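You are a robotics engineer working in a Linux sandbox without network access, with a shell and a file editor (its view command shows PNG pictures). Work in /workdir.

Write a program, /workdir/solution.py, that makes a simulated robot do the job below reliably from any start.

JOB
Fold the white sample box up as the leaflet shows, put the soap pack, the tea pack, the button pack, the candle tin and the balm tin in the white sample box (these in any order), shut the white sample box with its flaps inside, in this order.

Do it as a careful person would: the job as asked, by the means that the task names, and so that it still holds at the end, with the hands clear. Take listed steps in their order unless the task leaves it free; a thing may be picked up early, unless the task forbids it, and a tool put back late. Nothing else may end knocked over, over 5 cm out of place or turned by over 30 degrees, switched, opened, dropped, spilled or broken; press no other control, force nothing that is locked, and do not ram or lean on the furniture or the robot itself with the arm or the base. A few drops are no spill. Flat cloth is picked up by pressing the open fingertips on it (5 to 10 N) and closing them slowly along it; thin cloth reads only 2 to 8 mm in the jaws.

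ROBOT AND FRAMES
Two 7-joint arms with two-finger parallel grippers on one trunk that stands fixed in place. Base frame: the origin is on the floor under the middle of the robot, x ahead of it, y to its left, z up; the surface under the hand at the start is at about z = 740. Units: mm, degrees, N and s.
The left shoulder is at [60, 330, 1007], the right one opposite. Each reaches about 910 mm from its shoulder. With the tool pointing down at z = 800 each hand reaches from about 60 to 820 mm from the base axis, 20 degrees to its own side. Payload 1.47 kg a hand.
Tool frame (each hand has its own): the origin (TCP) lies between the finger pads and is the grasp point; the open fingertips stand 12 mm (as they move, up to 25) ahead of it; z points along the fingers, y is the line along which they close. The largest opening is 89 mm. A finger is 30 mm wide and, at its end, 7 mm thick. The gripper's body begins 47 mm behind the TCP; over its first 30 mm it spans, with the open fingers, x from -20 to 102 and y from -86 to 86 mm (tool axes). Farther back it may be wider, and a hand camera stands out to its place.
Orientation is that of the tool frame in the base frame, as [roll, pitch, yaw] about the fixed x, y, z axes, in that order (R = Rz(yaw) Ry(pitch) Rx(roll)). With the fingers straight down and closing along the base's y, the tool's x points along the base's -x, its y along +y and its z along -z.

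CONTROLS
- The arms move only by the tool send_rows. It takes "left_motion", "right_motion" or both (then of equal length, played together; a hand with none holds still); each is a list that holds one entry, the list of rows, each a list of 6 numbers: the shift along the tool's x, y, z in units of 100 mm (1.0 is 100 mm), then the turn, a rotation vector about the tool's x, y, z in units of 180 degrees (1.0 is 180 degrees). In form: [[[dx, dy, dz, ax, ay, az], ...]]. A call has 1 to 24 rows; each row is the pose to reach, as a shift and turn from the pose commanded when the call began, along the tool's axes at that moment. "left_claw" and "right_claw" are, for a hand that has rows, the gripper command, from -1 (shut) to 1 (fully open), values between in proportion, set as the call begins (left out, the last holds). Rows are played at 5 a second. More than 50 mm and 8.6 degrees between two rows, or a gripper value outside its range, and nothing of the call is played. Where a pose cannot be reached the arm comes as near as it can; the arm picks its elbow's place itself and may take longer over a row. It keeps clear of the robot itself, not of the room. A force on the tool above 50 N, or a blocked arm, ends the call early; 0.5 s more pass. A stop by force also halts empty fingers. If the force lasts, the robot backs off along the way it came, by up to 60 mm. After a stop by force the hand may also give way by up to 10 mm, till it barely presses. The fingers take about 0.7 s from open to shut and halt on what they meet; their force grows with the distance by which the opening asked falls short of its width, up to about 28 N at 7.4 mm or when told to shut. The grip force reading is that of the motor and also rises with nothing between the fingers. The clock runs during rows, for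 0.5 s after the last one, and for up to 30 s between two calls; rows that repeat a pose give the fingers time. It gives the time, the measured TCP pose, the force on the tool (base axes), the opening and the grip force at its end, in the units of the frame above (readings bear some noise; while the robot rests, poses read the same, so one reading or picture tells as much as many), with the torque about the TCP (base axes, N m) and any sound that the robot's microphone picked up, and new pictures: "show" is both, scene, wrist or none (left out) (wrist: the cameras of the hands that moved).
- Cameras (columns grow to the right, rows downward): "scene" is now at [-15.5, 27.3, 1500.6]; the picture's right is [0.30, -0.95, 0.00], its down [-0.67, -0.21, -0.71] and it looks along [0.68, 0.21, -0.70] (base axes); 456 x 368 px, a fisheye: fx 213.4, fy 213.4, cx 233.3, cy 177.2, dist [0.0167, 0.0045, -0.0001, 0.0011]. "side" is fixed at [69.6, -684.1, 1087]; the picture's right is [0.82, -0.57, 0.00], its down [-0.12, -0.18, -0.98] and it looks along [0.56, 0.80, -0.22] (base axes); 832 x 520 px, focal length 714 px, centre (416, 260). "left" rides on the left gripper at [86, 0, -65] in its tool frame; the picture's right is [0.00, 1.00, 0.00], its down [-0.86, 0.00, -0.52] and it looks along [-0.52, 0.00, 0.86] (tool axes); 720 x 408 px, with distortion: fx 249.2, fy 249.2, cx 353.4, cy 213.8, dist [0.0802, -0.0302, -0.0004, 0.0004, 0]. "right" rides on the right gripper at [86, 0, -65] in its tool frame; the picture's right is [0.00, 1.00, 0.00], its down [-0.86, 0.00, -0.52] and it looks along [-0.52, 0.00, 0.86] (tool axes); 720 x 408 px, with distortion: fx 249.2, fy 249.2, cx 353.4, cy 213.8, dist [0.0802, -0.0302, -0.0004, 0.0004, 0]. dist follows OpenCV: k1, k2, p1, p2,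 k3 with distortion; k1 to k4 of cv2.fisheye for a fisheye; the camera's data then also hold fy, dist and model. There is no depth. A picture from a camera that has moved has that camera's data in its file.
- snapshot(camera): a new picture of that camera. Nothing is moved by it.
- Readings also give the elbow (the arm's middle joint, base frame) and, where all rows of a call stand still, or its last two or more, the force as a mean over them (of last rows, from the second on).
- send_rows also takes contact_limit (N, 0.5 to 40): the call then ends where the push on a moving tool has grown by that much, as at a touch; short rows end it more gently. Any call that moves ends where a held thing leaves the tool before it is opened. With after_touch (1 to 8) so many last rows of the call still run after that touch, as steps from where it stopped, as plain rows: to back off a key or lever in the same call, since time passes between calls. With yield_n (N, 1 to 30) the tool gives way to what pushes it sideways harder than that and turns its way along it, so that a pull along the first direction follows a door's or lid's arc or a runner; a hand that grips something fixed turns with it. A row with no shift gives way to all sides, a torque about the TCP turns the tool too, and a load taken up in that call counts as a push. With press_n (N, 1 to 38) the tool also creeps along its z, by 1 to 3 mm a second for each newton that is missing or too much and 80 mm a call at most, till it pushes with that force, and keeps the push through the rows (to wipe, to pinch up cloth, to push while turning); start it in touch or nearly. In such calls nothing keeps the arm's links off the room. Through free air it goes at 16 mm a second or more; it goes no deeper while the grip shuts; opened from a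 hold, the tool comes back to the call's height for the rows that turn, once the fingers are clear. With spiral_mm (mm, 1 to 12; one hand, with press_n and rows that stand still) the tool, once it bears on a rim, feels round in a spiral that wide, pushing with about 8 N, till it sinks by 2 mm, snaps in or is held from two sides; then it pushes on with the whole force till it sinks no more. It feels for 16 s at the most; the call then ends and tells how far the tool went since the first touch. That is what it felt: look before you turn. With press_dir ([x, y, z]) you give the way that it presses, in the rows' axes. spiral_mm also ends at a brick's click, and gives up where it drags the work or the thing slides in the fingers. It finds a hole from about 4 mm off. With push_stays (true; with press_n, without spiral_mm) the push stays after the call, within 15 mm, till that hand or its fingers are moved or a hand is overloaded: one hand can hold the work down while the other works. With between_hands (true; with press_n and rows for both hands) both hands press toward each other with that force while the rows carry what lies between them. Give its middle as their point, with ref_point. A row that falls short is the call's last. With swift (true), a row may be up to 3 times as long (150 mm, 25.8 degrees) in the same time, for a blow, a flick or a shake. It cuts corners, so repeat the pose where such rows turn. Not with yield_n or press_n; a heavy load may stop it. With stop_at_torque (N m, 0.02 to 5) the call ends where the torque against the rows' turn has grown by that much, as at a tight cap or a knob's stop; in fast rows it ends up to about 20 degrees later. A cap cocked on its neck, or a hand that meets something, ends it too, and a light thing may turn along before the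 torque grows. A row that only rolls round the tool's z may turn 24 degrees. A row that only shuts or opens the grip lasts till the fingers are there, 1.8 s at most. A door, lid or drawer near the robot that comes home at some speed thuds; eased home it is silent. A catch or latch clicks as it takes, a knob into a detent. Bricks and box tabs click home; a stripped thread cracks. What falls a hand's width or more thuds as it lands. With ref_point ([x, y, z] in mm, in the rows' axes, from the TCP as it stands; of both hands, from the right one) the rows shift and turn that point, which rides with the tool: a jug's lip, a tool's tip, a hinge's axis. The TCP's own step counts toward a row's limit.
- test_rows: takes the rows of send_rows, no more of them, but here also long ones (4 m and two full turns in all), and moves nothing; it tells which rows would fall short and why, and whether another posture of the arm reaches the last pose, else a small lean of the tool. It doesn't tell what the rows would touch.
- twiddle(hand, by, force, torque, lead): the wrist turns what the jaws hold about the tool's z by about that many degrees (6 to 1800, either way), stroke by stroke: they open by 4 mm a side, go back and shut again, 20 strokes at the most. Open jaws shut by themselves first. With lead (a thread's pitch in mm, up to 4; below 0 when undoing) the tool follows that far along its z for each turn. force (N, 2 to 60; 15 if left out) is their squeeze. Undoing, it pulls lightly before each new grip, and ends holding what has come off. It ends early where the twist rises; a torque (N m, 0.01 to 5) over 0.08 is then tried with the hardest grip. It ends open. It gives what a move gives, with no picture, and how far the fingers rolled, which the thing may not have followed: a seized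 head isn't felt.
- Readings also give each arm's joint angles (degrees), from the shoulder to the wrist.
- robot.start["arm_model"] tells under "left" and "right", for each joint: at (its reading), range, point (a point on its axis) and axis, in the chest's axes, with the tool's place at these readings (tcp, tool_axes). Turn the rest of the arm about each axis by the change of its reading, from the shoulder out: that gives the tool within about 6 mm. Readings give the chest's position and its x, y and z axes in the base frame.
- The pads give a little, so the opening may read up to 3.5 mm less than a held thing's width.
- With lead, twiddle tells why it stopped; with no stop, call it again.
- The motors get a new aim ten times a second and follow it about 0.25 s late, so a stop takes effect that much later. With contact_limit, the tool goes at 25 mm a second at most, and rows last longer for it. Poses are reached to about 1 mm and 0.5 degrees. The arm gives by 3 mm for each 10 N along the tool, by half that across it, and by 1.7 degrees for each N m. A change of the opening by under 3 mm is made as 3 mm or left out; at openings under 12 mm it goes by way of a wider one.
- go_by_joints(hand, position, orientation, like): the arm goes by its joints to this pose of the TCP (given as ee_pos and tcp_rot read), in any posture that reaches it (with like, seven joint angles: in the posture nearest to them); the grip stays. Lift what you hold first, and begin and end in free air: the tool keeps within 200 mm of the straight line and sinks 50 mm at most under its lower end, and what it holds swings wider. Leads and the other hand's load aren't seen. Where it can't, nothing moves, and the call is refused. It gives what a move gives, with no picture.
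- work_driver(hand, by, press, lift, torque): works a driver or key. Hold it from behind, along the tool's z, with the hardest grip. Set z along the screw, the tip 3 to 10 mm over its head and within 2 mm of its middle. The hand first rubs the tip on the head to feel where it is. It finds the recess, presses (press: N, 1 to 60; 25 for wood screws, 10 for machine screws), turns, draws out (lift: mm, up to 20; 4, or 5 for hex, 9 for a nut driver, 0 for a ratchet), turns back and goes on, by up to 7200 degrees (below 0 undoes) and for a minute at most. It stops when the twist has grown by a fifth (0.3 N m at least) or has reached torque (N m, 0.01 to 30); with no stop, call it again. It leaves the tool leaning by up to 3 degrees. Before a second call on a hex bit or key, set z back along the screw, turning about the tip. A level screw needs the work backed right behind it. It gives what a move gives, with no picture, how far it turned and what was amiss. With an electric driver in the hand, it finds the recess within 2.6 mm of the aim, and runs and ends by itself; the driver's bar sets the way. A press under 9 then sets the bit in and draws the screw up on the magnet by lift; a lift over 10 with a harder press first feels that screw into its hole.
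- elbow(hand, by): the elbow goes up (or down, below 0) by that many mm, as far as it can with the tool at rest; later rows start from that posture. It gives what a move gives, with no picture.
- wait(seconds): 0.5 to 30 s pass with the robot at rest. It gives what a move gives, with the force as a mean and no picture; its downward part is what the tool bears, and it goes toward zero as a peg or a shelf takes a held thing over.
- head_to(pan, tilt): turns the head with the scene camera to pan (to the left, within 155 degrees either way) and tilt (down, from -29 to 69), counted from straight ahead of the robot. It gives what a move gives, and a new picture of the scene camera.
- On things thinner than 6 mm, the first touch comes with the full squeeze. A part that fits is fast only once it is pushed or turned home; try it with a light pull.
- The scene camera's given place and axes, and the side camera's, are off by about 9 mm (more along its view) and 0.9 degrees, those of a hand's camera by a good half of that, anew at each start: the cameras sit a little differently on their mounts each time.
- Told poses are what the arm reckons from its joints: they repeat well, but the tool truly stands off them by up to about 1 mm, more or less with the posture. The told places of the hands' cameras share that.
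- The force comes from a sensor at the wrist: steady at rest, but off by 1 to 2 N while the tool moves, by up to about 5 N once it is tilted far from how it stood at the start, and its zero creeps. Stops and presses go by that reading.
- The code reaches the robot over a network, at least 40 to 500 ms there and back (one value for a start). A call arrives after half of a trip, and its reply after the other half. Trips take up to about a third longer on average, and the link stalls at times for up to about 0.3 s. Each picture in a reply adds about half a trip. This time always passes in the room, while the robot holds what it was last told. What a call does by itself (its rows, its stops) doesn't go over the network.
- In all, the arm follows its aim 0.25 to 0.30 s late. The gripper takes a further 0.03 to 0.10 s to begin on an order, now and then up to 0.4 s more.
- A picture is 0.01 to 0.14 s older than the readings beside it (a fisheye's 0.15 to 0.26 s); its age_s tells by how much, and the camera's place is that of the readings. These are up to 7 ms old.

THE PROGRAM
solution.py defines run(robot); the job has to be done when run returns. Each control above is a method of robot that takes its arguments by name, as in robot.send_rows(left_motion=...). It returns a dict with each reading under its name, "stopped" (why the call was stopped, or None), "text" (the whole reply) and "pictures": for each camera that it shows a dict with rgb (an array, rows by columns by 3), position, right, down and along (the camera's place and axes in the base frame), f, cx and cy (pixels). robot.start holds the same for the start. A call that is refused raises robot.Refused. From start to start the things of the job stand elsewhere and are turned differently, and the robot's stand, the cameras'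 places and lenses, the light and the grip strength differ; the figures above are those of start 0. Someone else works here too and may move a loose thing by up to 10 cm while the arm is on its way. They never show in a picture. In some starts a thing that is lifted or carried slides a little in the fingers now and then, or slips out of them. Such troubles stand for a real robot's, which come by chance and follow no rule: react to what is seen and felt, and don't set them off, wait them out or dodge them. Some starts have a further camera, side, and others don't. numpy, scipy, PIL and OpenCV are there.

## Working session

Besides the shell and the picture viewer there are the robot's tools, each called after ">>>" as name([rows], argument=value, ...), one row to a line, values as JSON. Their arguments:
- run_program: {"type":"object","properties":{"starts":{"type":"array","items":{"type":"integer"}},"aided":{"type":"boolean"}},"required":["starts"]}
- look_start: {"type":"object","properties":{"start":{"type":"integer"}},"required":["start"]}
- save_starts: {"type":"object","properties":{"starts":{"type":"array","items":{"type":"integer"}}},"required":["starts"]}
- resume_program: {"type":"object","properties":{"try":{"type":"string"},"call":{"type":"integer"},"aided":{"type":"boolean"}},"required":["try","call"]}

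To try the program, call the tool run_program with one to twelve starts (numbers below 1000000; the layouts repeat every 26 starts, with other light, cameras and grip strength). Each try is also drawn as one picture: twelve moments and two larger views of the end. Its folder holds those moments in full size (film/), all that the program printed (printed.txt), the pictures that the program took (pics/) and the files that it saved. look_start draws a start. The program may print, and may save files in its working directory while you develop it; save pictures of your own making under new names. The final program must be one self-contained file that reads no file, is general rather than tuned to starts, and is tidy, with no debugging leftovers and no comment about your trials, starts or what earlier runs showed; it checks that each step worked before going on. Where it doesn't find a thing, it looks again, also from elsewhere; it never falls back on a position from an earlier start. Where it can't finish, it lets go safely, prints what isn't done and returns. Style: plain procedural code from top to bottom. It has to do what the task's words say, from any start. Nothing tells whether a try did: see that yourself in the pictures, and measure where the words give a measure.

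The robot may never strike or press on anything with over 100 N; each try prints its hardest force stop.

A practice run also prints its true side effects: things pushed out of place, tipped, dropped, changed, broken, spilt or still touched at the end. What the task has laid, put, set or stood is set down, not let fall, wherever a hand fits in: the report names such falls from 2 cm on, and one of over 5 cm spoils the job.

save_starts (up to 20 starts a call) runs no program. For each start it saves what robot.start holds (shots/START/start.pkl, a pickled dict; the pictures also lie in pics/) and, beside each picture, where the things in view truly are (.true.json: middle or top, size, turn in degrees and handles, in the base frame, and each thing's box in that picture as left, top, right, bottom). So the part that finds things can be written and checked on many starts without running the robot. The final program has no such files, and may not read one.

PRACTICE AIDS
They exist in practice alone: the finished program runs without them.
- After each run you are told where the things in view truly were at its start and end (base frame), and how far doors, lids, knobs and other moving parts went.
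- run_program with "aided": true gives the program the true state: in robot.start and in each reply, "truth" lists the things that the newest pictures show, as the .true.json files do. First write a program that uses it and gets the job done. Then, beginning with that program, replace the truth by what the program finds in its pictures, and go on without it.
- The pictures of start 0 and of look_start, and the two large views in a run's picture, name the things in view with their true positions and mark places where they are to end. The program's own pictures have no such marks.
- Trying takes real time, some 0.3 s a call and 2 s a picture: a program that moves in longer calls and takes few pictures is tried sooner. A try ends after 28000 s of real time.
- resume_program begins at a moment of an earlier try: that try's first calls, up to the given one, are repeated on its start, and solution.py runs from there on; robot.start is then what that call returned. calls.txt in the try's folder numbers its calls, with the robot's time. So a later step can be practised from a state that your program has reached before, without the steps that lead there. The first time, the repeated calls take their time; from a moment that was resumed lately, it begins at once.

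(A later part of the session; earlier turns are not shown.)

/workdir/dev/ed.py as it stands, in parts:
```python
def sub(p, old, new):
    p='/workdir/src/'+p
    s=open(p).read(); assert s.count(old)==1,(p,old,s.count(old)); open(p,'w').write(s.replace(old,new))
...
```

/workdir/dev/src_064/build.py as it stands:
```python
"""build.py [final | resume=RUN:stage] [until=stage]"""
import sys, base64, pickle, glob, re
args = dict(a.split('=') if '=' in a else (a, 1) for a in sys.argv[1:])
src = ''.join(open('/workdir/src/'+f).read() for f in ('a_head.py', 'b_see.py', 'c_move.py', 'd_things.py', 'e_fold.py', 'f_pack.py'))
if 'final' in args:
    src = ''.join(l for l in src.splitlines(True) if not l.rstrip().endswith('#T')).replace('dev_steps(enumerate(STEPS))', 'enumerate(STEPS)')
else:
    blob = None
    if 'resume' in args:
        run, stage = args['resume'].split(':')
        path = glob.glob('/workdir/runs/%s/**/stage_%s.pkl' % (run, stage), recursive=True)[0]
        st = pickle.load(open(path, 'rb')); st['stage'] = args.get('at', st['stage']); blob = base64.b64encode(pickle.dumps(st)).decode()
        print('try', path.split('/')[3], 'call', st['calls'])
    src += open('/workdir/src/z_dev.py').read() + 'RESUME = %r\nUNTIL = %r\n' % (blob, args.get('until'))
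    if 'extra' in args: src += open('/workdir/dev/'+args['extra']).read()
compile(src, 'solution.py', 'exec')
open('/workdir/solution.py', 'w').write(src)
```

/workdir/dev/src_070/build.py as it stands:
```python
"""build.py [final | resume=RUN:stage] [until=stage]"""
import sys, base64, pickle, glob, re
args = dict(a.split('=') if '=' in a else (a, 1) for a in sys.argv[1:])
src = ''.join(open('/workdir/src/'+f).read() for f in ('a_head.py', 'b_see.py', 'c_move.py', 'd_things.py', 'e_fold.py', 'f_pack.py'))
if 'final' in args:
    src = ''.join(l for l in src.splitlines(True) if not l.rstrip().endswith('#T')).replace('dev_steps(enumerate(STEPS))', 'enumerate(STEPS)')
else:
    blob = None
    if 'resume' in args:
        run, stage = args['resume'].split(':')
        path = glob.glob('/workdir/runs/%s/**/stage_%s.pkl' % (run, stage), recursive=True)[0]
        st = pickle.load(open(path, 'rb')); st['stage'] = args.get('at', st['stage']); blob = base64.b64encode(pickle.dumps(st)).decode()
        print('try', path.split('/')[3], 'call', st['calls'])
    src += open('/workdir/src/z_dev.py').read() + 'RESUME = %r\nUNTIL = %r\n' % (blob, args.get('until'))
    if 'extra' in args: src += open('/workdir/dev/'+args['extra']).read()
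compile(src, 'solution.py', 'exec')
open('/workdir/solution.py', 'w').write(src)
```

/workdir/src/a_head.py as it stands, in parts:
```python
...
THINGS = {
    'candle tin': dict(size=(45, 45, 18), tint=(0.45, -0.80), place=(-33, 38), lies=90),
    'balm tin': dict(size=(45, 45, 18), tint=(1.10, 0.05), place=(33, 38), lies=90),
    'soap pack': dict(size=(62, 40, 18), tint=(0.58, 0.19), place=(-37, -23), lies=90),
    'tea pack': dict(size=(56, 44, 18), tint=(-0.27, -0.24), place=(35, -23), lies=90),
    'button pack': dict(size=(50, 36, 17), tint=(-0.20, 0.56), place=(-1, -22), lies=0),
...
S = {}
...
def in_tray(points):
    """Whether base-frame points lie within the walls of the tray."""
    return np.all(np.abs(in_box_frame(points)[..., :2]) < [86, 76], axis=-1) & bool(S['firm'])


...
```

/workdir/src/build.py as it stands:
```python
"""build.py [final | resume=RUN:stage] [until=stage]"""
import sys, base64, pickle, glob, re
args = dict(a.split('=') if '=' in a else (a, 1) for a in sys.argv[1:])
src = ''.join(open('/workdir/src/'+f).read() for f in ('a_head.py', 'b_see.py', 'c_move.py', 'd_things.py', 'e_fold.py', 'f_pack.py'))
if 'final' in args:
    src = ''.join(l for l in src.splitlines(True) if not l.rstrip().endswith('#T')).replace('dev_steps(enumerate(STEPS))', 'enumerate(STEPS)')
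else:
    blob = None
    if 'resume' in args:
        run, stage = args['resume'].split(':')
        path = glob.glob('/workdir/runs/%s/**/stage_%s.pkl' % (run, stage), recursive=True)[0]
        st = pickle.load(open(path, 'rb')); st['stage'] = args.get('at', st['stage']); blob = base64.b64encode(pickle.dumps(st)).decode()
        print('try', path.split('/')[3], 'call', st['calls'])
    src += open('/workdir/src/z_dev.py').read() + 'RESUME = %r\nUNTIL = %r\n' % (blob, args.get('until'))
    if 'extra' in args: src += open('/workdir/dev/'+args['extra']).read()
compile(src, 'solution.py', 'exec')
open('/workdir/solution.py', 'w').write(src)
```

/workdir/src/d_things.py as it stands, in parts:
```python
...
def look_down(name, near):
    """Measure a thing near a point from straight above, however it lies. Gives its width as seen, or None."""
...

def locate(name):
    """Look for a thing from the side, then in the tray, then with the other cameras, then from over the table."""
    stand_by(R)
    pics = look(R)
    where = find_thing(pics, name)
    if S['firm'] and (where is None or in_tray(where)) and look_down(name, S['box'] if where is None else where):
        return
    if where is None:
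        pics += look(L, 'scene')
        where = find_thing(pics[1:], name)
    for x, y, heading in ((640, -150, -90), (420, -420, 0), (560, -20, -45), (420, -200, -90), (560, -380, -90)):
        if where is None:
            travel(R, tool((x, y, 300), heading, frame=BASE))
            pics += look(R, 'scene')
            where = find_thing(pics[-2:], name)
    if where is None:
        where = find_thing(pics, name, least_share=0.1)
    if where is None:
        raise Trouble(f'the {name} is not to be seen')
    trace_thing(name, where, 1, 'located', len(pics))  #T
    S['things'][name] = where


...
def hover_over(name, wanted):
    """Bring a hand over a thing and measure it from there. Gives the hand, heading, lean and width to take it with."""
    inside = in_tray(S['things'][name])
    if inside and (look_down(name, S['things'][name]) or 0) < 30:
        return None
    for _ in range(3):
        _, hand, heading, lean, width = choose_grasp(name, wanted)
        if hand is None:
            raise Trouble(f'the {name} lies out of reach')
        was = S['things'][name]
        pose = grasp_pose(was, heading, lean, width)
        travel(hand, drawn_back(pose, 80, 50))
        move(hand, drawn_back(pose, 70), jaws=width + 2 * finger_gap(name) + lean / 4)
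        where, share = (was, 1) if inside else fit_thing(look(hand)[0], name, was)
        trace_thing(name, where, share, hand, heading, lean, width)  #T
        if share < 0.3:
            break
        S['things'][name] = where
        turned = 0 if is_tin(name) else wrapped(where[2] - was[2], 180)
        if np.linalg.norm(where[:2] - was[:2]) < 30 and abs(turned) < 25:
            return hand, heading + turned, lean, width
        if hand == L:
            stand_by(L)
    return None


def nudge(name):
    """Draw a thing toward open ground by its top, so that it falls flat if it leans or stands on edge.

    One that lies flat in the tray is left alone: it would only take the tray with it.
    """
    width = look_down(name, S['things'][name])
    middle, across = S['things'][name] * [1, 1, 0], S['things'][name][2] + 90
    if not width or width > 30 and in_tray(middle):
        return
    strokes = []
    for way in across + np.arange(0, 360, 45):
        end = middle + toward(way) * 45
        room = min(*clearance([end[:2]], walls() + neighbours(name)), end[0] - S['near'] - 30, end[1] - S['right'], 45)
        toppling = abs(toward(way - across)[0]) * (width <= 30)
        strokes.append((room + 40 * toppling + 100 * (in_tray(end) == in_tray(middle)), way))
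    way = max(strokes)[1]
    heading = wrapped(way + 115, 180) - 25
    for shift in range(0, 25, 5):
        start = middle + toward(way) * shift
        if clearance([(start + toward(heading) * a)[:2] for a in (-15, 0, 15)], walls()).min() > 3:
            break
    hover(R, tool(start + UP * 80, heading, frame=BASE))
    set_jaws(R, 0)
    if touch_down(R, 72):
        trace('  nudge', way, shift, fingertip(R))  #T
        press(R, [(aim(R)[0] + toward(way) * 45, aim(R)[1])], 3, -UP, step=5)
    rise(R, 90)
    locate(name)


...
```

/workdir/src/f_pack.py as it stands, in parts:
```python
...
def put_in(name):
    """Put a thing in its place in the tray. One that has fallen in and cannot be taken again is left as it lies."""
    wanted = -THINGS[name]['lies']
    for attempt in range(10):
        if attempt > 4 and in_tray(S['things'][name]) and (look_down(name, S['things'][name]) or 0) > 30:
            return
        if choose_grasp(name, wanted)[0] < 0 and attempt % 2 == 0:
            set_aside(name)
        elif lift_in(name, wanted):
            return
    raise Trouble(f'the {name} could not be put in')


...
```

```bash
cd /workdir/runs; cat 081_start40/log.txt | cut -c1-200
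```

```text
== pack @400 t=808 cpu 1
box [ 467.3 -136.9    1. ] 1.00 err [-0.7  1.1  0. ] LS=89 RS=89 LB=89 RB=89 FW=90 WT=89 IW=91 BW=41 FL=84 @403
candle [ 467.5 -296.8    7.6] 0.99 err [-0.5  2.2  0. ] right -94 0 45 @407
held 44.8 0.44
DROP candle tin -33 -76 -> [ -31.9 -141.5   10. ] @415
  set down 110.05 [-0.8 -0.3  0.7]
box [ 467.7 -137.5    1.3] 0.96 err [-0.3  0.5  0.3] LW=89 RW=91 @420
candle [ 436.6 -276.6    3.2] 1.00 err [-1.4  2.4 -0. ] located 1 @423
candle [ 437.2 -277.4   -4.2] 0.99 err [-0.8  1.6 -0. ] right -87 0 45 @427
held 44.8 0.94
DROP candle tin -33 -58 -> [-29.9 -50.9  26. ] @435
  set down 110.4 [-0.9 -0.2  0.6]
box [ 466.2 -137.3    1. ] 0.98 err [-1.8  0.7  0. ]  @440
candle [ 438.4 -185.3    2.5] 1.00 err [-0.6  3.7  0. ] from above 45 21 @445
candle [ 438.6 -183.9    1.4] 1.00 err [-0.4  5.1  0. ] from above 46 21 @447
candle [ 438.3 -185.2    2.1] 1.00 err [-0.7  3.8  0. ] from above 45 21 @454
candle [ 438.7 -184.2    2.5] 1.00 err [-0.3  4.8  0. ] from above 45 21 @456
  nudge 92.54 0 [-27.5 -46.5  47. ]
candle [ 432.7 -160.2  106.5] 1.00 err [-2.3  0.8 -0. ] from above 42 45 @468
candle [ 434.3 -159.8  180. ] 1.00 err [-0.7  1.2  0. ] from above 44 45 @470
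candle [ 434.3 -159.8  180. ] 1.00 err [-0.7  1.2  0. ] right -90 0 45 @473
held 44.8 0.74
  set down 8.25 [-1.2 -0.1  0. ]
box [ 466.3 -137.3    0.9] 0.98 err [-1.7  0.7 -0.1]  @483
candle [432.3 -99.   20.3] 0.79 err [-1.7  4.   0. ] @485
PUT candle tin [-31.7  34.8  13. ] box [ 466.3 -137.3    0.9]
balm t [ 685.8 -299.    -1.7] 0.78 err [-0.2  1.  -0. ] right -85 0 45 @489
held 44.8 -0.06
DROP balm tin 33 -70 -> [ 33.5 -72.2  66. ] @497
  set down 109.9 [-0.9  0.   0.5]
box [ 466.  -137.6    0.9] 0.96 err [-2.   0.4 -0.1]  @502
balm t [ 501.3 -199.4    1.1] 1.00 err [ 0.3  9.6 -0. ] from above 57 28 @507
balm t [ 500.1 -207.8  180. ] 1.00 err [-0.9  1.2 -0. ] from above 57 57 @509
balm t [ 500.1 -206.6   45. ] 1.00 err [-0.9  2.4  0. ] from above 57 57 @511
balm t [ 500.1 -206.6   45. ] 1.00 err [-0.9  2.4  0. ] right 0 0 45 @514
held 42.3 0.34
  set down 7.6 [-0.6  0.2  0.5]
lost [ 466.  -137.6    0.9] 0.0
box [860.6 134.5  -5.6] 0.25 err [287.6 200.5  83.4] RF=90 BW=39 @531
Trouble: the box is not to be seen
lost [ 466.  -137.6    0.9] 0.0
box [834.1  27.7 -66.7] 0.30 err [261.1  93.7  22.3]  @548
Trouble: the box is not to be seen
lost [ 466.  -137.6    0.9] 0.0
box [837.8  29.7 -66.9] 0.30 err [264.8  95.7  22.1]  @565
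Trouble: the box is not to be seen
Not done: packing the five things, shutting the box
```

View /workdir/runs/081_start40/film.png

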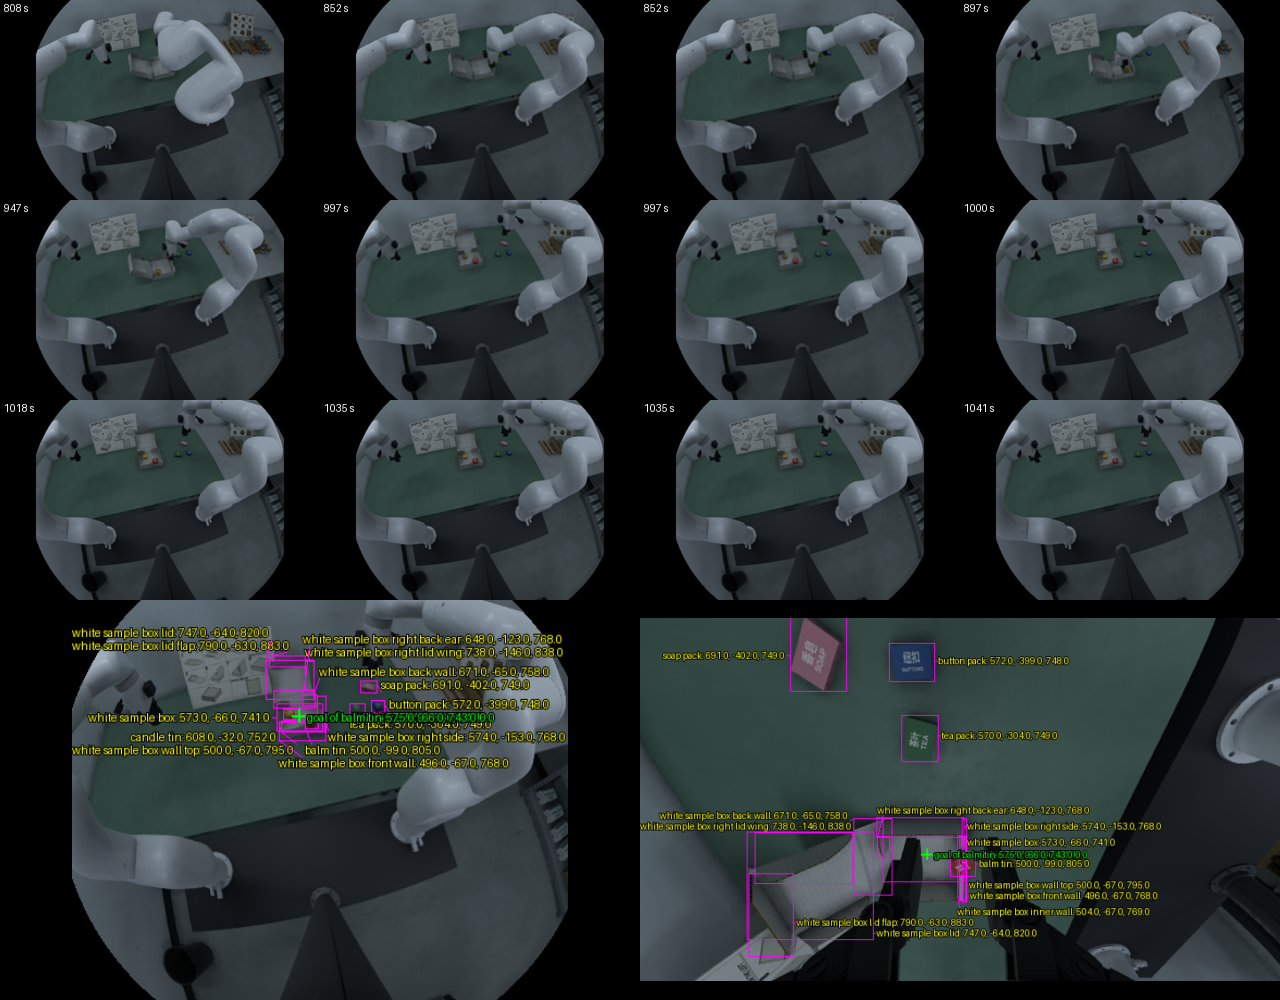

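```bash
cd /workdir/src; python3 - <<'E'
import sys; sys.path.insert(0,'../dev')
from ed import *
sub('d_things.py', """def locate(name):""", """def is_flat(name, width):
    \"\"\"Whether a thing that shows this width from above lies flat, and neither on edge nor up on a wall.\"\"\"
    return bool(width) and 30 < width < 1.18 * THINGS[name]['size'][1]


def locate(name):""")
sub('d_things.py', "if inside and (look_down(name, S['things'][name]) or 0) < 30:", "if inside and not is_flat(name, look_down(name, S['things'][name])):")
sub('d_things.py', "if not width or width > 30 and in_tray(middle):", "if not width or is_flat(name, width) and in_tray(middle):")
sub('f_pack.py', "and (look_down(name, S['things'][name]) or 0) > 30:", "and is_flat(name, look_down(name, S['things'][name])):")
E
grep -h "from above" ../runs/07[67]*/log.txt | awk '{print $1, $(NF-2), $(NF-1)}' | tr '\n' ';'; python3 build.py resume=071_start40:pack extra=x_dropb.py
```

```text
candle 45 44;candle 44 44;balm 44 21;balm 42 40;balm 41 42;soap 23 50;soap 23 50;soap 23 50;soap 23 50;soap 58 41;soap 62 41;tea 22 51;tea 22 52;tea 22 51;tea 51 21;tea 54 42;tea 55 42;tea 54 42;tea 52 22;tea 52 21;tea 52 22;tea 52 22;tea 53 44;tea 44 56;button 34 50;button 38 50;button 38 49;button 35 47;button 24 48;button 49 35;button 34 49;try 071_start40 call 400
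```

>>> resume_program(try="071_start40", call=400, aided=true)

```text
start 40: the program ran to its end; ended at 1920 s after 728 calls; force stops 0; side effects: tea pack was let fall 5 cm into its place; button pack was let fall 4 cm into its place; picture: runs/082_start40/film.png
truly, at the start (base frame, mm): white sample box middle [556.0, 205.0, 741.0], turned 22.0 degrees; soap pack middle [476.0, -149.0, 749.0], turned -93.0 degrees; white sample box inside top [556.0, 206.0, 743.0], turned 22.0 degrees; tea pack middle [551.0, -76.0, 749.0], turned -80.0 degrees; button pack middle [422.0, -25.0, 748.0], turned -128.0 degrees; candle tin middle [785.0, -98.0, 749.0], turned -62.0 degrees; balm tin middle [370.0, -113.0, 749.0], turned 70.0 degrees; white sample box left side middle [451.0, 163.0, 741.0], turned to -0.0 degrees (shut 90.0, open 0.0); white sample box left front ear middle [490.0, 68.0, 741.0], turned to -0.0 degrees (shut 90.0, open 0.0); white sample box left back ear middle [413.0, 258.0, 741.0], turned to 0.0 degrees (shut 90.0, open 0.0); white sample box front wall middle [595.0, 109.0, 741.0], turned to -0.0 degrees (shut 90.0, open 0.0); white sample box back wall middle [518.0, 301.0, 741.0], turned to -0.0 degrees (shut 90.0, open 0.0); white sample box wall top middle [606.0, 81.0, 741.0], turned to -0.0 degrees (shut 90.0, open 0.0); white sample box left lid wing middle [385.0, 357.0, 741.0], turned to 0.0 degrees (shut 90.0, open 0.0); white sample box inner wall middle [617.0, 54.0, 741.0], turned to -0.0 degrees (shut 90.0, open 0.0); white sample box lid middle [482.0, 392.0, 741.0], turned to 0.0 degrees (shut 90.0, open 0.0)
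truly, at the end (base frame, mm): white sample box middle [478.0, -136.0, 741.0], turned -1.0 degrees; soap pack middle [443.0, -161.0, 752.0], turned 89.0 degrees; tea pack middle [487.0, -153.0, 752.0], turned 90.0 degrees; button pack middle [522.0, -147.0, 763.0], turned 173.0 degrees; candle tin middle [442.0, -100.0, 752.0], turned -80.0 degrees; balm tin middle [505.0, -98.0, 752.0], turned 86.0 degrees; white sample box wall top middle [477.0, -210.0, 795.0], turned to 87.9 degrees (shut 90.0, open 0.0); white sample box lid flap middle [477.0, -202.0, 775.0], turned to 88.2 degrees (shut 90.0, open 0.0); white sample box front wall middle [477.0, -213.0, 768.0], turned to 89.5 degrees (shut 90.0, open 0.0); white sample box lid middle [478.0, -129.0, 796.0], turned to 91.4 degrees (shut 90.0, open 0.0); white sample box right lid wing middle [560.0, -135.0, 776.0], turned to 90.8 degrees (shut 90.0, open 0.0); white sample box right side middle [565.0, -138.0, 768.0], turned to 89.5 degrees (shut 90.0, open 0.0); white sample box left lid wing middle [396.0, -131.0, 776.0], turned to 88.9 degrees (shut 90.0, open 0.0); white sample box left side middle [391.0, -135.0, 768.0], turned to 89.5 degrees (shut 90.0, open 0.0); white sample box right back ear middle [537.0, -64.0, 768.0], turned to 89.5 degrees (shut 90.0, open 0.0); white sample box back wall middle [480.0, -59.0, 768.0], turned to 87.5 degrees (shut 90.0, open 0.0)
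truly, parts that move: white sample box left side turns from 90 (shut) to 0 (open) degrees: -0 at the start, -0 to 89.5 on the way, 89.5 at the end; white sample box left front ear turns from 90 (shut) to 0 (open) degrees: -0 at the start, -0 to -0 on the way, -0 at the end; white sample box left back ear turns from 90 (shut) to 0 (open) degrees: 0 at the start, 0 to 90 on the way, 90 at the end; white sample box front wall turns from 90 (shut) to 0 (open) degrees: -0 at the start, -0 to 89.9 on the way, 89.5 at the end; white sample box back wall turns from 90 (shut) to 0 (open) degrees: -0 at the start, -0 to 90.5 on the way, 87.5 at the end; white sample box wall top turns from 90 (shut) to 0 (open) degrees: -0 at the start, -0 to 88.8 on the way, 87.9 at the end; white sample box left lid wing turns from 90 (shut) to 0 (open) degrees: 0 at the start, 0 to 89.1 on the way, 88.9 at the end; white sample box inner wall turns from 90 (shut) to 0 (open) degrees: -0 at the start, -0 to 91.7 on the way, 91.4 at the end
The box is folded, packed and shut. @1128
```

```bash
cd /workdir/runs; sed -n '/DROP balm tin 33 -70/,$p' 082_start40/log.txt | grep -v "^box\|^gap" | cut -c1-120 | sed 's/err \[[^]]*\]//' | head -130
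```

```text
DROP balm tin 33 -70 -> [ 33.4 -28.3  13. ] @497
  set down 110.47 [-0.9  0.   0.4]
balm t [ 499.7 -164.2  180. ] 1.00  from above 41 42 @507
balm t [ 498.9 -164.2   90. ] 1.00  from above 42 42 @509
balm t [ 498.9 -164.2   90. ] 1.00  right -90 0 45 @512
held 44.8 0.24
  set down 7.35 [-0.8 -0.1  1.1]
balm t [499.  -95.3 -12.6] 0.65  @524
again
balm t [496.7 -99.4 107.7] 1.00  from above 39 42 @526
balm t [496.7 -99.4 107.7] 1.00  right 93 0 45 @529
held 44.8 0.34
  way [ 483.4 -249.7] [ 470 -400] 70
  set down 4.75 [-1.4  0.1  1.8]
balm t [ 471.3 -400.6    1.7] 0.76  right -95 0 45 @540
held 44.8 0.14
DROP balm tin 33 -90 -> [ 44.1 -92.5  23. ] @548
  set down 110.2 [-1.   0.   0.7]
balm t [ 507.2 -218.3   -2. ] 1.00  located 5 @564
balm t [ 502.7 -221.5  -28. ] 0.38  right -2 0 45 @568
held 27.3 0.44
balm t [ 514.7 -221.8 -100. ] 1.00  located 3 @582
balm t [ 514.5 -232.6  177.5] 1.00  from above 20 43 @584
  nudge 267.51 0 [ 47.8 -96.7  44. ]
balm t [ 506.8 -255.2    1.1] 1.00  located 3 @598
balm t [ 514.7 -257.    18.2] 0.59  right -89 0 45 @602
held 44.8 -0.06
  way [ 508.1 -264.3] [ 501.5 -271.5] 8
  set down 7.95 [-1.1 -0.2  1.4]
balm t [498.4 -95.4  12.9] 0.97  @615
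PUT balm tin [28.2 37.5 13. ] box [ 469.5 -136.5   -2. ]
soap p [ 690.  -400.4   57.1] 0.91  right -124 0 40 @619
held 39.9 -0.23
DROP soap pack -37 -92 -> [ -34.3 -150.8   10. ] @627
  set down 110.15 [-0.9 -0.1  0.6]
soap p [ 428.8 -283.8   89.9] 1.00  located 1 @635
soap p [ 429.5 -284.4   89.3] 1.00  right -90 0 40 @639
held 39.9 0.27
DROP soap pack -37 -52 -> [-36.5 -32.2  35. ] @647
  set down 110.08 [-0.7 -0.2  0.1]
soap p [ 432.9 -170.3  180. ] 1.00  from above 24 50 @657
soap p [ 430.5 -165.9  180. ] 1.00  from above 23 50 @659
soap p [ 431.3 -166.3  180. ] 1.00  from above 23 50 @661
soap p [ 432.8 -169.6  180. ] 1.00  from above 24 50 @668
soap p [ 430.8 -165.6  180. ] 1.00  from above 22 49 @670
soap p [ 431.6 -166.4  180. ] 1.00  from above 22 50 @672
  nudge 405.0 0 [-36.6 -30.3  64.7]
soap p [ 432.  -130.7   81.3] 1.00  from above 63 46 @683
soap p [ 431.9 -130.6   82.1] 1.00  from above 64 46 @685
soap p [ 431.9 -130.6   82.1] 1.00  right 82 0 40 @688
held 39.9 0.17
  set down 7.31 [-0.8 -0.   1.2]
soap p [ 432.3 -156.6   88.7] 0.88  @701
PUT soap pack [-37.  -26.2  13. ] box [ 470.8 -135.9   -1.6]
tea pa [ 569.7 -304.1   76.3] 1.00  right -104 0 44 @705
held 43.0 -0.46
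DROP tea pack 35 -72 -> [ 35.3 -72.1  66. ] @713
  set down 109.85 [-1.  -0.   0.7]
tea pa [ 503.9 -195.1  180. ] 1.00  from above 27 56 @723
tea pa [ 503.5 -203.5   90. ] 1.00  from above 57 57 @725
tea pa [ 503.5 -206.7   90. ] 1.00  from above 69 56 @727
tea pa [ 504.2 -194.6  180. ] 1.00  from above 26 58 @734
tea pa [ 503.4 -203.8   90. ] 1.00  from above 57 56 @736
tea pa [ 503.8 -207.    90. ] 1.00  from above 69 57 @738
  nudge 450.0 15 [ 35.2 -54.4  70.6]
tea pa [ 497.3 -170.4  180. ] 1.00  from above 13 51 @749
tea pa [ 497.3 -172.4  180. ] 1.00  from above 22 51 @751
tea pa [ 497.3 -172.4  180. ] 1.00  from above 21 51 @753
tea pa [ 497.2 -173.1  180. ] 1.00  from above 21 52 @760
tea pa [ 497.2 -171.9  180. ] 1.00  from above 22 51 @762
  nudge 450.0 0 [ 28.1 -34.5  58.5]
tea pa [ 498.7 -141.3   90. ] 1.00  from above 54 46 @773
tea pa [ 498.7 -141.7   90. ] 1.00  from above 55 45 @775
tea pa [ 498.7 -141.7   90. ] 1.00  right -90 0 44 @778
held 43.8 -0.26
  set down 7.18 [-0.9  0.2  0.6]
tea pa [ 504.7 -159.6   84.8] 0.55  @790
again
tea pa [ 504.3 -158.8   90. ] 1.00  from above 54 42 @792
tea pa [ 504.3 -158.8   90. ] 1.00  right 90 0 44 @795
held 43.8 -0.16
  way [ 597.2 -279.4] [ 690 -400] 70
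  set down 4.2 [-0.9  0.1  1. ]
tea pa [ 689.  -400.7   63.4] 0.95  right -117 0 44 @806
held 43.8 0.04
DROP tea pack -10 -23 -> [ -1.9 -20.2  24. ] @814
  set down 109.57 [-0.9 -0.2  0.7]
tea pa [ 467.2 -153.7   91.3] 1.00  from above 45 54 @824
tea pa [ 467.3 -156.3   92. ] 1.00  from above 45 61 @826
tea pa [ 467.3 -156.3   92. ] 1.00  right -88 0 44 @829
held 31.1 19.74
miss @834 right 6.1 0.5 [ 16.  13.   7. 134.  -3.  33. 114.] []
miss @835 right 6.4 0.5 [ 16.   6.   7. 133.  -1.  41. 112.] []
tea pa [ 472.1 -150.6   91.1] 1.00  from above 45 47 @842
tea pa [ 472.4 -155.4   91.5] 1.00  from above 46 59 @844
tea pa [ 472.6 -155.    91.8] 1.00  from above 45 59 @846
tea pa [ 472.6 -155.    91.8] 1.00  right 92 0 44 @849
held 30.8 19.84
miss @854 right 9.6 1.0 [  4.  14.  18. 133.  -8.  33. -63.] []
miss @855 right 9.3 0.7 [  3.   8.  20. 132.  -5.  40. -65.] []
tea pa [ 477.4 -153.5   89. ] 1.00  from above 54 42 @862
tea pa [ 477.8 -153.5   90. ] 1.00  from above 54 42 @864
tea pa [ 477.8 -153.5   89. ] 1.00  from above 55 43 @866
tea pa [ 477.8 -153.5   89. ] 1.00  right -91 0 44 @869
held 0.0 14.14
tea pa [ 482. -153.   90.] 1.00  from above 54 42 @882
tea pa [ 482.6 -153.5   88.6] 1.00  from above 56 43 @884
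tea pa [ 482.6 -153.5   90. ] 1.00  from above 54 43 @886
tea pa [ 482.6 -153.5   90. ] 1.00  right 90 0 44 @889
held 0.0 13.94
tea pa [ 482.4 -152.9   90. ] 1.00  from above 54 42 @902
tea pa [ 482.8 -153.4   88.9] 1.00  from above 56 42 @904
tea pa [ 482.8 -153.4   90. ] 1.00  from above 42 54 @906
PUT tea pack [ 12.9 -16.6  13. ] box [ 470.7 -137.    -2. ]
button [ 572.6 -398.1    4. ] 0.87  right 3 0 36 @913
held 35.7 0.69
DROP button pack 0 -80 -> [ 110.3 -258.3    9. ] @921
  set down 110.9 [-0.7  0.2  1.1]
button [ 470.5 -254.8   -2.6] 1.00  located 1 @929
button [ 472.  -255.8  176.6] 0.79  right -3 0 36 @933
held 0.0 42.09
button [ 470.5 -254.9   -2.9] 1.00  located 1 @944
button [ 470.5 -255.5  176.7] 1.00  from above 36 48 @946
  nudge 581.73 0 [   0.7 -119.7   16.6]
button [ 452.  -273.1  176.9] 1.00  located 1 @957
button [ 453.1 -273.9   -3.3] 0.83  right -3 0 36 @961
held 35.7 0.09
DROP button pack 0 -58 -> [  8.3 -39.   40. ] @969
  set down 109.55 [-0.9  0.2  1.4]
button [ 475.1 -151.5  181.2] 1.00  located 13 @1001
```

```bash
cd /workdir/src; python3 build.py final; cp -r /workdir/src /workdir/dev/src_083; cd ..; wc solution.py; grep -n "trace\|#T\|dev_" solution.py; python3 -m pyflakes solution.py 2>&1 | head; awk 'length>120{print FNR}' solution.py
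```

```text
 1664  9853 74846 solution.py
python3.13: No module named pyflakes
```

>>> run_program(starts=[58,59,60,61,62,63,64,65,66,67,68,69])

```text
start 58: the program ran to its end; ended at 1006 s after 471 calls; force stops 0; side effects: none; picture: runs/083_start58/film.png
truly, at the start (base frame, mm): white sample box middle [603.0, 156.0, 741.0], turned -3.0 degrees; soap pack middle [458.0, -56.0, 749.0], turned -125.0 degrees; white sample box inside top [603.0, 157.0, 743.0], turned -3.0 degrees; tea pack middle [448.0, -176.0, 749.0], turned 64.0 degrees; button pack middle [740.0, -81.0, 748.0], turned -57.0 degrees; candle tin middle [592.0, -233.0, 749.0], turned 3.0 degrees; balm tin middle [584.0, -97.0, 749.0], turned -87.0 degrees; white sample box left side middle [490.0, 163.0, 741.0], turned to -0.0 degrees (shut 90.0, open 0.0); white sample box left back ear middle [497.0, 265.0, 741.0], turned to 0.0 degrees (shut 90.0, open 0.0); white sample box left front ear middle [484.0, 60.0, 741.0], turned to -0.0 degrees (shut 90.0, open 0.0); white sample box back wall middle [610.0, 259.0, 741.0], turned to -0.0 degrees (shut 90.0, open 0.0); white sample box front wall middle [597.0, 53.0, 741.0], turned to -0.0 degrees (shut 90.0, open 0.0); white sample box left lid wing middle [514.0, 366.0, 741.0], turned to 0.0 degrees (shut 90.0, open 0.0); white sample box wall top middle [595.0, 23.0, 741.0], turned to -0.0 degrees (shut 90.0, open 0.0); white sample box inner wall middle [593.0, -7.0, 741.0], turned to -0.0 degrees (shut 90.0, open 0.0); white sample box lid middle [616.0, 357.0, 741.0], turned to 0.0 degrees (shut 90.0, open 0.0)
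truly, at the end (base frame, mm): white sample box middle [470.0, -135.0, 741.0], turned 1.0 degrees; soap pack middle [416.0, -157.0, 752.0], turned 90.0 degrees; white sample box inside top [470.0, -134.0, 743.0], turned 1.0 degrees; tea pack middle [524.0, -154.0, 752.0], turned -89.0 degrees; button pack middle [491.0, -158.0, 764.0], turned 1.0 degrees; candle tin middle [437.0, -98.0, 752.0], turned -15.0 degrees; balm tin middle [504.0, -97.0, 752.0], turned -120.0 degrees; white sample box wall top middle [471.0, -209.0, 795.0], turned to 89.5 degrees (shut 90.0, open 0.0); white sample box right front ear middle [528.0, -208.0, 768.0], turned to 89.6 degrees (shut 90.0, open 0.0); white sample box lid flap middle [471.0, -200.0, 775.0], turned to 88.3 degrees (shut 90.0, open 0.0); white sample box front wall middle [471.0, -212.0, 768.0], turned to 89.5 degrees (shut 90.0, open 0.0); white sample box inner wall middle [471.0, -205.0, 768.0], turned to 89.8 degrees (shut 90.0, open 0.0); white sample box lid middle [470.0, -128.0, 796.0], turned to 91.3 degrees (shut 90.0, open 0.0); white sample box left front ear middle [413.0, -209.0, 768.0], turned to 89.6 degrees (shut 90.0, open 0.0); white sample box right lid wing middle [552.0, -131.0, 776.0], turned to 89.4 degrees (shut 90.0, open 0.0); white sample box right side middle [557.0, -134.0, 768.0], turned to 89.5 degrees (shut 90.0, open 0.0)
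truly, parts that move: white sample box left side turns from 90 (shut) to 0 (open) degrees: -0 at the start, -0 to 148.7 on the way, 89.6 at the end; white sample box left back ear turns from 90 (shut) to 0 (open) degrees: 0 at the start, -36 to 151.4 on the way, 90 at the end; white sample box left front ear turns from 90 (shut) to 0 (open) degrees: -0 at the start, -36 to 151.8 on the way, 89.6 at the end; white sample box back wall turns from 90 (shut) to 0 (open) degrees: -0 at the start, -0.2 to 90.5 on the way, 87.5 at the end; white sample box front wall turns from 90 (shut) to 0 (open) degrees: -0 at the start, -0 to 89.9 on the way, 89.5 at the end; white sample box left lid wing turns from 90 (shut) to 0 (open) degrees: 0 at the start, 0 to 149.2 on the way, 88.8 at the end; white sample box wall top turns from 90 (shut) to 0 (open) degrees: -0 at the start, -0.1 to 97.4 on the way, 89.5 at the end; white sample box inner wall turns from 90 (shut) to 0 (open) degrees: -0 at the start, -0 to 109.1 on the way, 89.8 at the end
The box is folded, packed and shut.

start 59: the program ran to its end; ended at 1052 s after 484 calls; force stops 0; side effects: none; picture: runs/083_start59/film.png
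truly, at the start (base frame, mm): white sample box middle [595.0, 222.0, 741.0], turned 11.0 degrees; soap pack middle [522.0, -216.0, 749.0], turned -23.0 degrees; white sample box inside top [595.0, 224.0, 743.0], turned 11.0 degrees; tea pack middle [744.0, -138.0, 749.0], turned 117.0 degrees; button pack middle [601.0, -28.0, 748.0], turned -116.0 degrees; candle tin middle [718.0, -13.0, 749.0], turned -86.0 degrees; balm tin middle [634.0, -198.0, 749.0], turned -6.0 degrees; white sample box left side middle [484.0, 200.0, 741.0], turned to -0.0 degrees (shut 90.0, open 0.0); white sample box left back ear middle [464.0, 301.0, 741.0], turned to 0.0 degrees (shut 90.0, open 0.0); white sample box left front ear middle [504.0, 100.0, 741.0], turned to -0.0 degrees (shut 90.0, open 0.0); white sample box left lid wing middle [455.0, 403.0, 741.0], turned to 0.0 degrees (shut 90.0, open 0.0); white sample box back wall middle [575.0, 323.0, 741.0], turned to -0.0 degrees (shut 90.0, open 0.0); white sample box front wall middle [615.0, 121.0, 741.0], turned to -0.0 degrees (shut 90.0, open 0.0); white sample box wall top middle [621.0, 91.0, 741.0], turned to -0.0 degrees (shut 90.0, open 0.0); white sample box lid middle [556.0, 420.0, 741.0], turned to 0.0 degrees (shut 90.0, open 0.0); white sample box inner wall middle [627.0, 63.0, 741.0], turned to -0.0 degrees (shut 90.0, open 0.0)
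truly, at the end (base frame, mm): white sample box middle [466.0, -138.0, 741.0], turned 1.0 degrees; soap pack middle [412.0, -162.0, 752.0], turned -90.0 degrees; white sample box inside top [466.0, -136.0, 743.0], turned 1.0 degrees; tea pack middle [520.0, -160.0, 752.0], turned 91.0 degrees; button pack middle [464.0, -160.0, 751.0], turned -179.0 degrees; candle tin middle [433.0, -102.0, 752.0], turned -123.0 degrees; balm tin middle [499.0, -99.0, 752.0], turned -19.0 degrees; white sample box wall top middle [467.0, -211.0, 795.0], turned to 89.4 degrees (shut 90.0, open 0.0); white sample box lid flap middle [467.0, -203.0, 779.0], turned to 89.3 degrees (shut 90.0, open 0.0); white sample box right front ear middle [524.0, -210.0, 768.0], turned to 89.6 degrees (shut 90.0, open 0.0); white sample box front wall middle [467.0, -215.0, 768.0], turned to 89.5 degrees (shut 90.0, open 0.0); white sample box inner wall middle [467.0, -207.0, 768.0], turned to 89.8 degrees (shut 90.0, open 0.0); white sample box lid middle [466.0, -130.0, 798.0], turned to 90.1 degrees (shut 90.0, open 0.0); white sample box left front ear middle [410.0, -212.0, 768.0], turned to 89.6 degrees (shut 90.0, open 0.0); white sample box right lid wing middle [548.0, -133.0, 777.0], turned to 90.4 degrees (shut 90.0, open 0.0); white sample box right side middle [553.0, -136.0, 768.0], turned to 89.5 degrees (shut 90.0, open 0.0)
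truly, parts that move: white sample box left side turns from 90 (shut) to 0 (open) degrees: -0 at the start, -0 to 146.8 on the way, 89.2 at the end; white sample box left back ear turns from 90 (shut) to 0 (open) degrees: 0 at the start, -27.9 to 153.4 on the way, 90 at the end; white sample box left front ear turns from 90 (shut) to 0 (open) degrees: -0 at the start, -27.9 to 150.6 on the way, 89.6 at the end; white sample box left lid wing turns from 90 (shut) to 0 (open) degrees: 0 at the start, 0 to 148.7 on the way, 88.4 at the end; white sample box back wall turns from 90 (shut) to 0 (open) degrees: -0 at the start, -0.2 to 90.5 on the way, 87.4 at the end; white sample box front wall turns from 90 (shut) to 0 (open) degrees: -0 at the start, -0 to 90 on the way, 89.5 at the end; white sample box wall top turns from 90 (shut) to 0 (open) degrees: -0 at the start, -0 to 97.2 on the way, 89.4 at the end; white sample box lid turns from 90 (shut) to 0 (open) degrees: 0 at the start, -0.4 to 91.9 on the way, 90.1 at the end
The box is folded, packed and shut.

start 60: the program ran to its end; ended at 1171 s after 514 calls; force stops 0; side effects: none; picture: runs/083_start60/film.png
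truly, at the start (base frame, mm): white sample box middle [548.0, 175.0, 741.0], turned 103.0 degrees; soap pack middle [593.0, -64.0, 749.0], turned 115.0 degrees; white sample box inside top [546.0, 175.0, 743.0], turned 103.0 degrees; tea pack middle [664.0, -14.0, 749.0], turned 91.0 degrees; button pack middle [688.0, -111.0, 748.0], turned 172.0 degrees; candle tin middle [647.0, -259.0, 749.0], turned -101.0 degrees; balm tin middle [572.0, -194.0, 749.0], turned 14.0 degrees; white sample box back wall middle [448.0, 151.0, 741.0], turned to -0.0 degrees (shut 90.0, open 0.0); white sample box left back ear middle [475.0, 41.0, 741.0], turned to 0.0 degrees (shut 90.0, open 0.0); white sample box lid middle [352.0, 128.0, 741.0], turned to 0.0 degrees (shut 90.0, open 0.0); white sample box left lid wing middle [373.0, 28.0, 741.0], turned to 0.0 degrees (shut 90.0, open 0.0); white sample box left side middle [575.0, 65.0, 741.0], turned to -0.0 degrees (shut 90.0, open 0.0); white sample box right back ear middle [422.0, 261.0, 741.0], turned to 0.0 degrees (shut 90.0, open 0.0); white sample box right lid wing middle [325.0, 227.0, 741.0], turned to 0.0 degrees (shut 90.0, open 0.0); white sample box lid flap middle [262.0, 106.0, 741.0], turned to 0.0 degrees (shut 90.0, open 0.0); white sample box right side middle [522.0, 285.0, 741.0], turned to -0.0 degrees (shut 90.0, open 0.0)
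truly, at the end (base frame, mm): white sample box middle [473.0, -140.0, 741.0], turned 1.0 degrees; soap pack middle [419.0, -164.0, 752.0], turned 91.0 degrees; white sample box inside top [473.0, -138.0, 743.0], turned 1.0 degrees; tea pack middle [527.0, -161.0, 752.0], turned 91.0 degrees; button pack middle [470.0, -163.0, 751.0], turned -180.0 degrees; candle tin middle [439.0, -103.0, 752.0], turned -118.0 degrees; balm tin middle [504.0, -102.0, 752.0], turned -5.0 degrees; white sample box wall top middle [475.0, -213.0, 795.0], turned to 89.5 degrees (shut 90.0, open 0.0); white sample box lid flap middle [475.0, -205.0, 776.0], turned to 88.4 degrees (shut 90.0, open 0.0); white sample box right front ear middle [532.0, -212.0, 768.0], turned to 89.6 degrees (shut 90.0, open 0.0); white sample box front wall middle [475.0, -217.0, 768.0], turned to 89.5 degrees (shut 90.0, open 0.0); white sample box inner wall middle [475.0, -209.0, 768.0], turned to 89.7 degrees (shut 90.0, open 0.0); white sample box lid middle [473.0, -132.0, 796.0], turned to 91.2 degrees (shut 90.0, open 0.0); white sample box left front ear middle [417.0, -214.0, 768.0], turned to 89.6 degrees (shut 90.0, open 0.0); white sample box right lid wing middle [555.0, -135.0, 776.0], turned to 91.1 degrees (shut 90.0, open 0.0); white sample box right side middle [560.0, -138.0, 768.0], turned to 89.5 degrees (shut 90.0, open 0.0)
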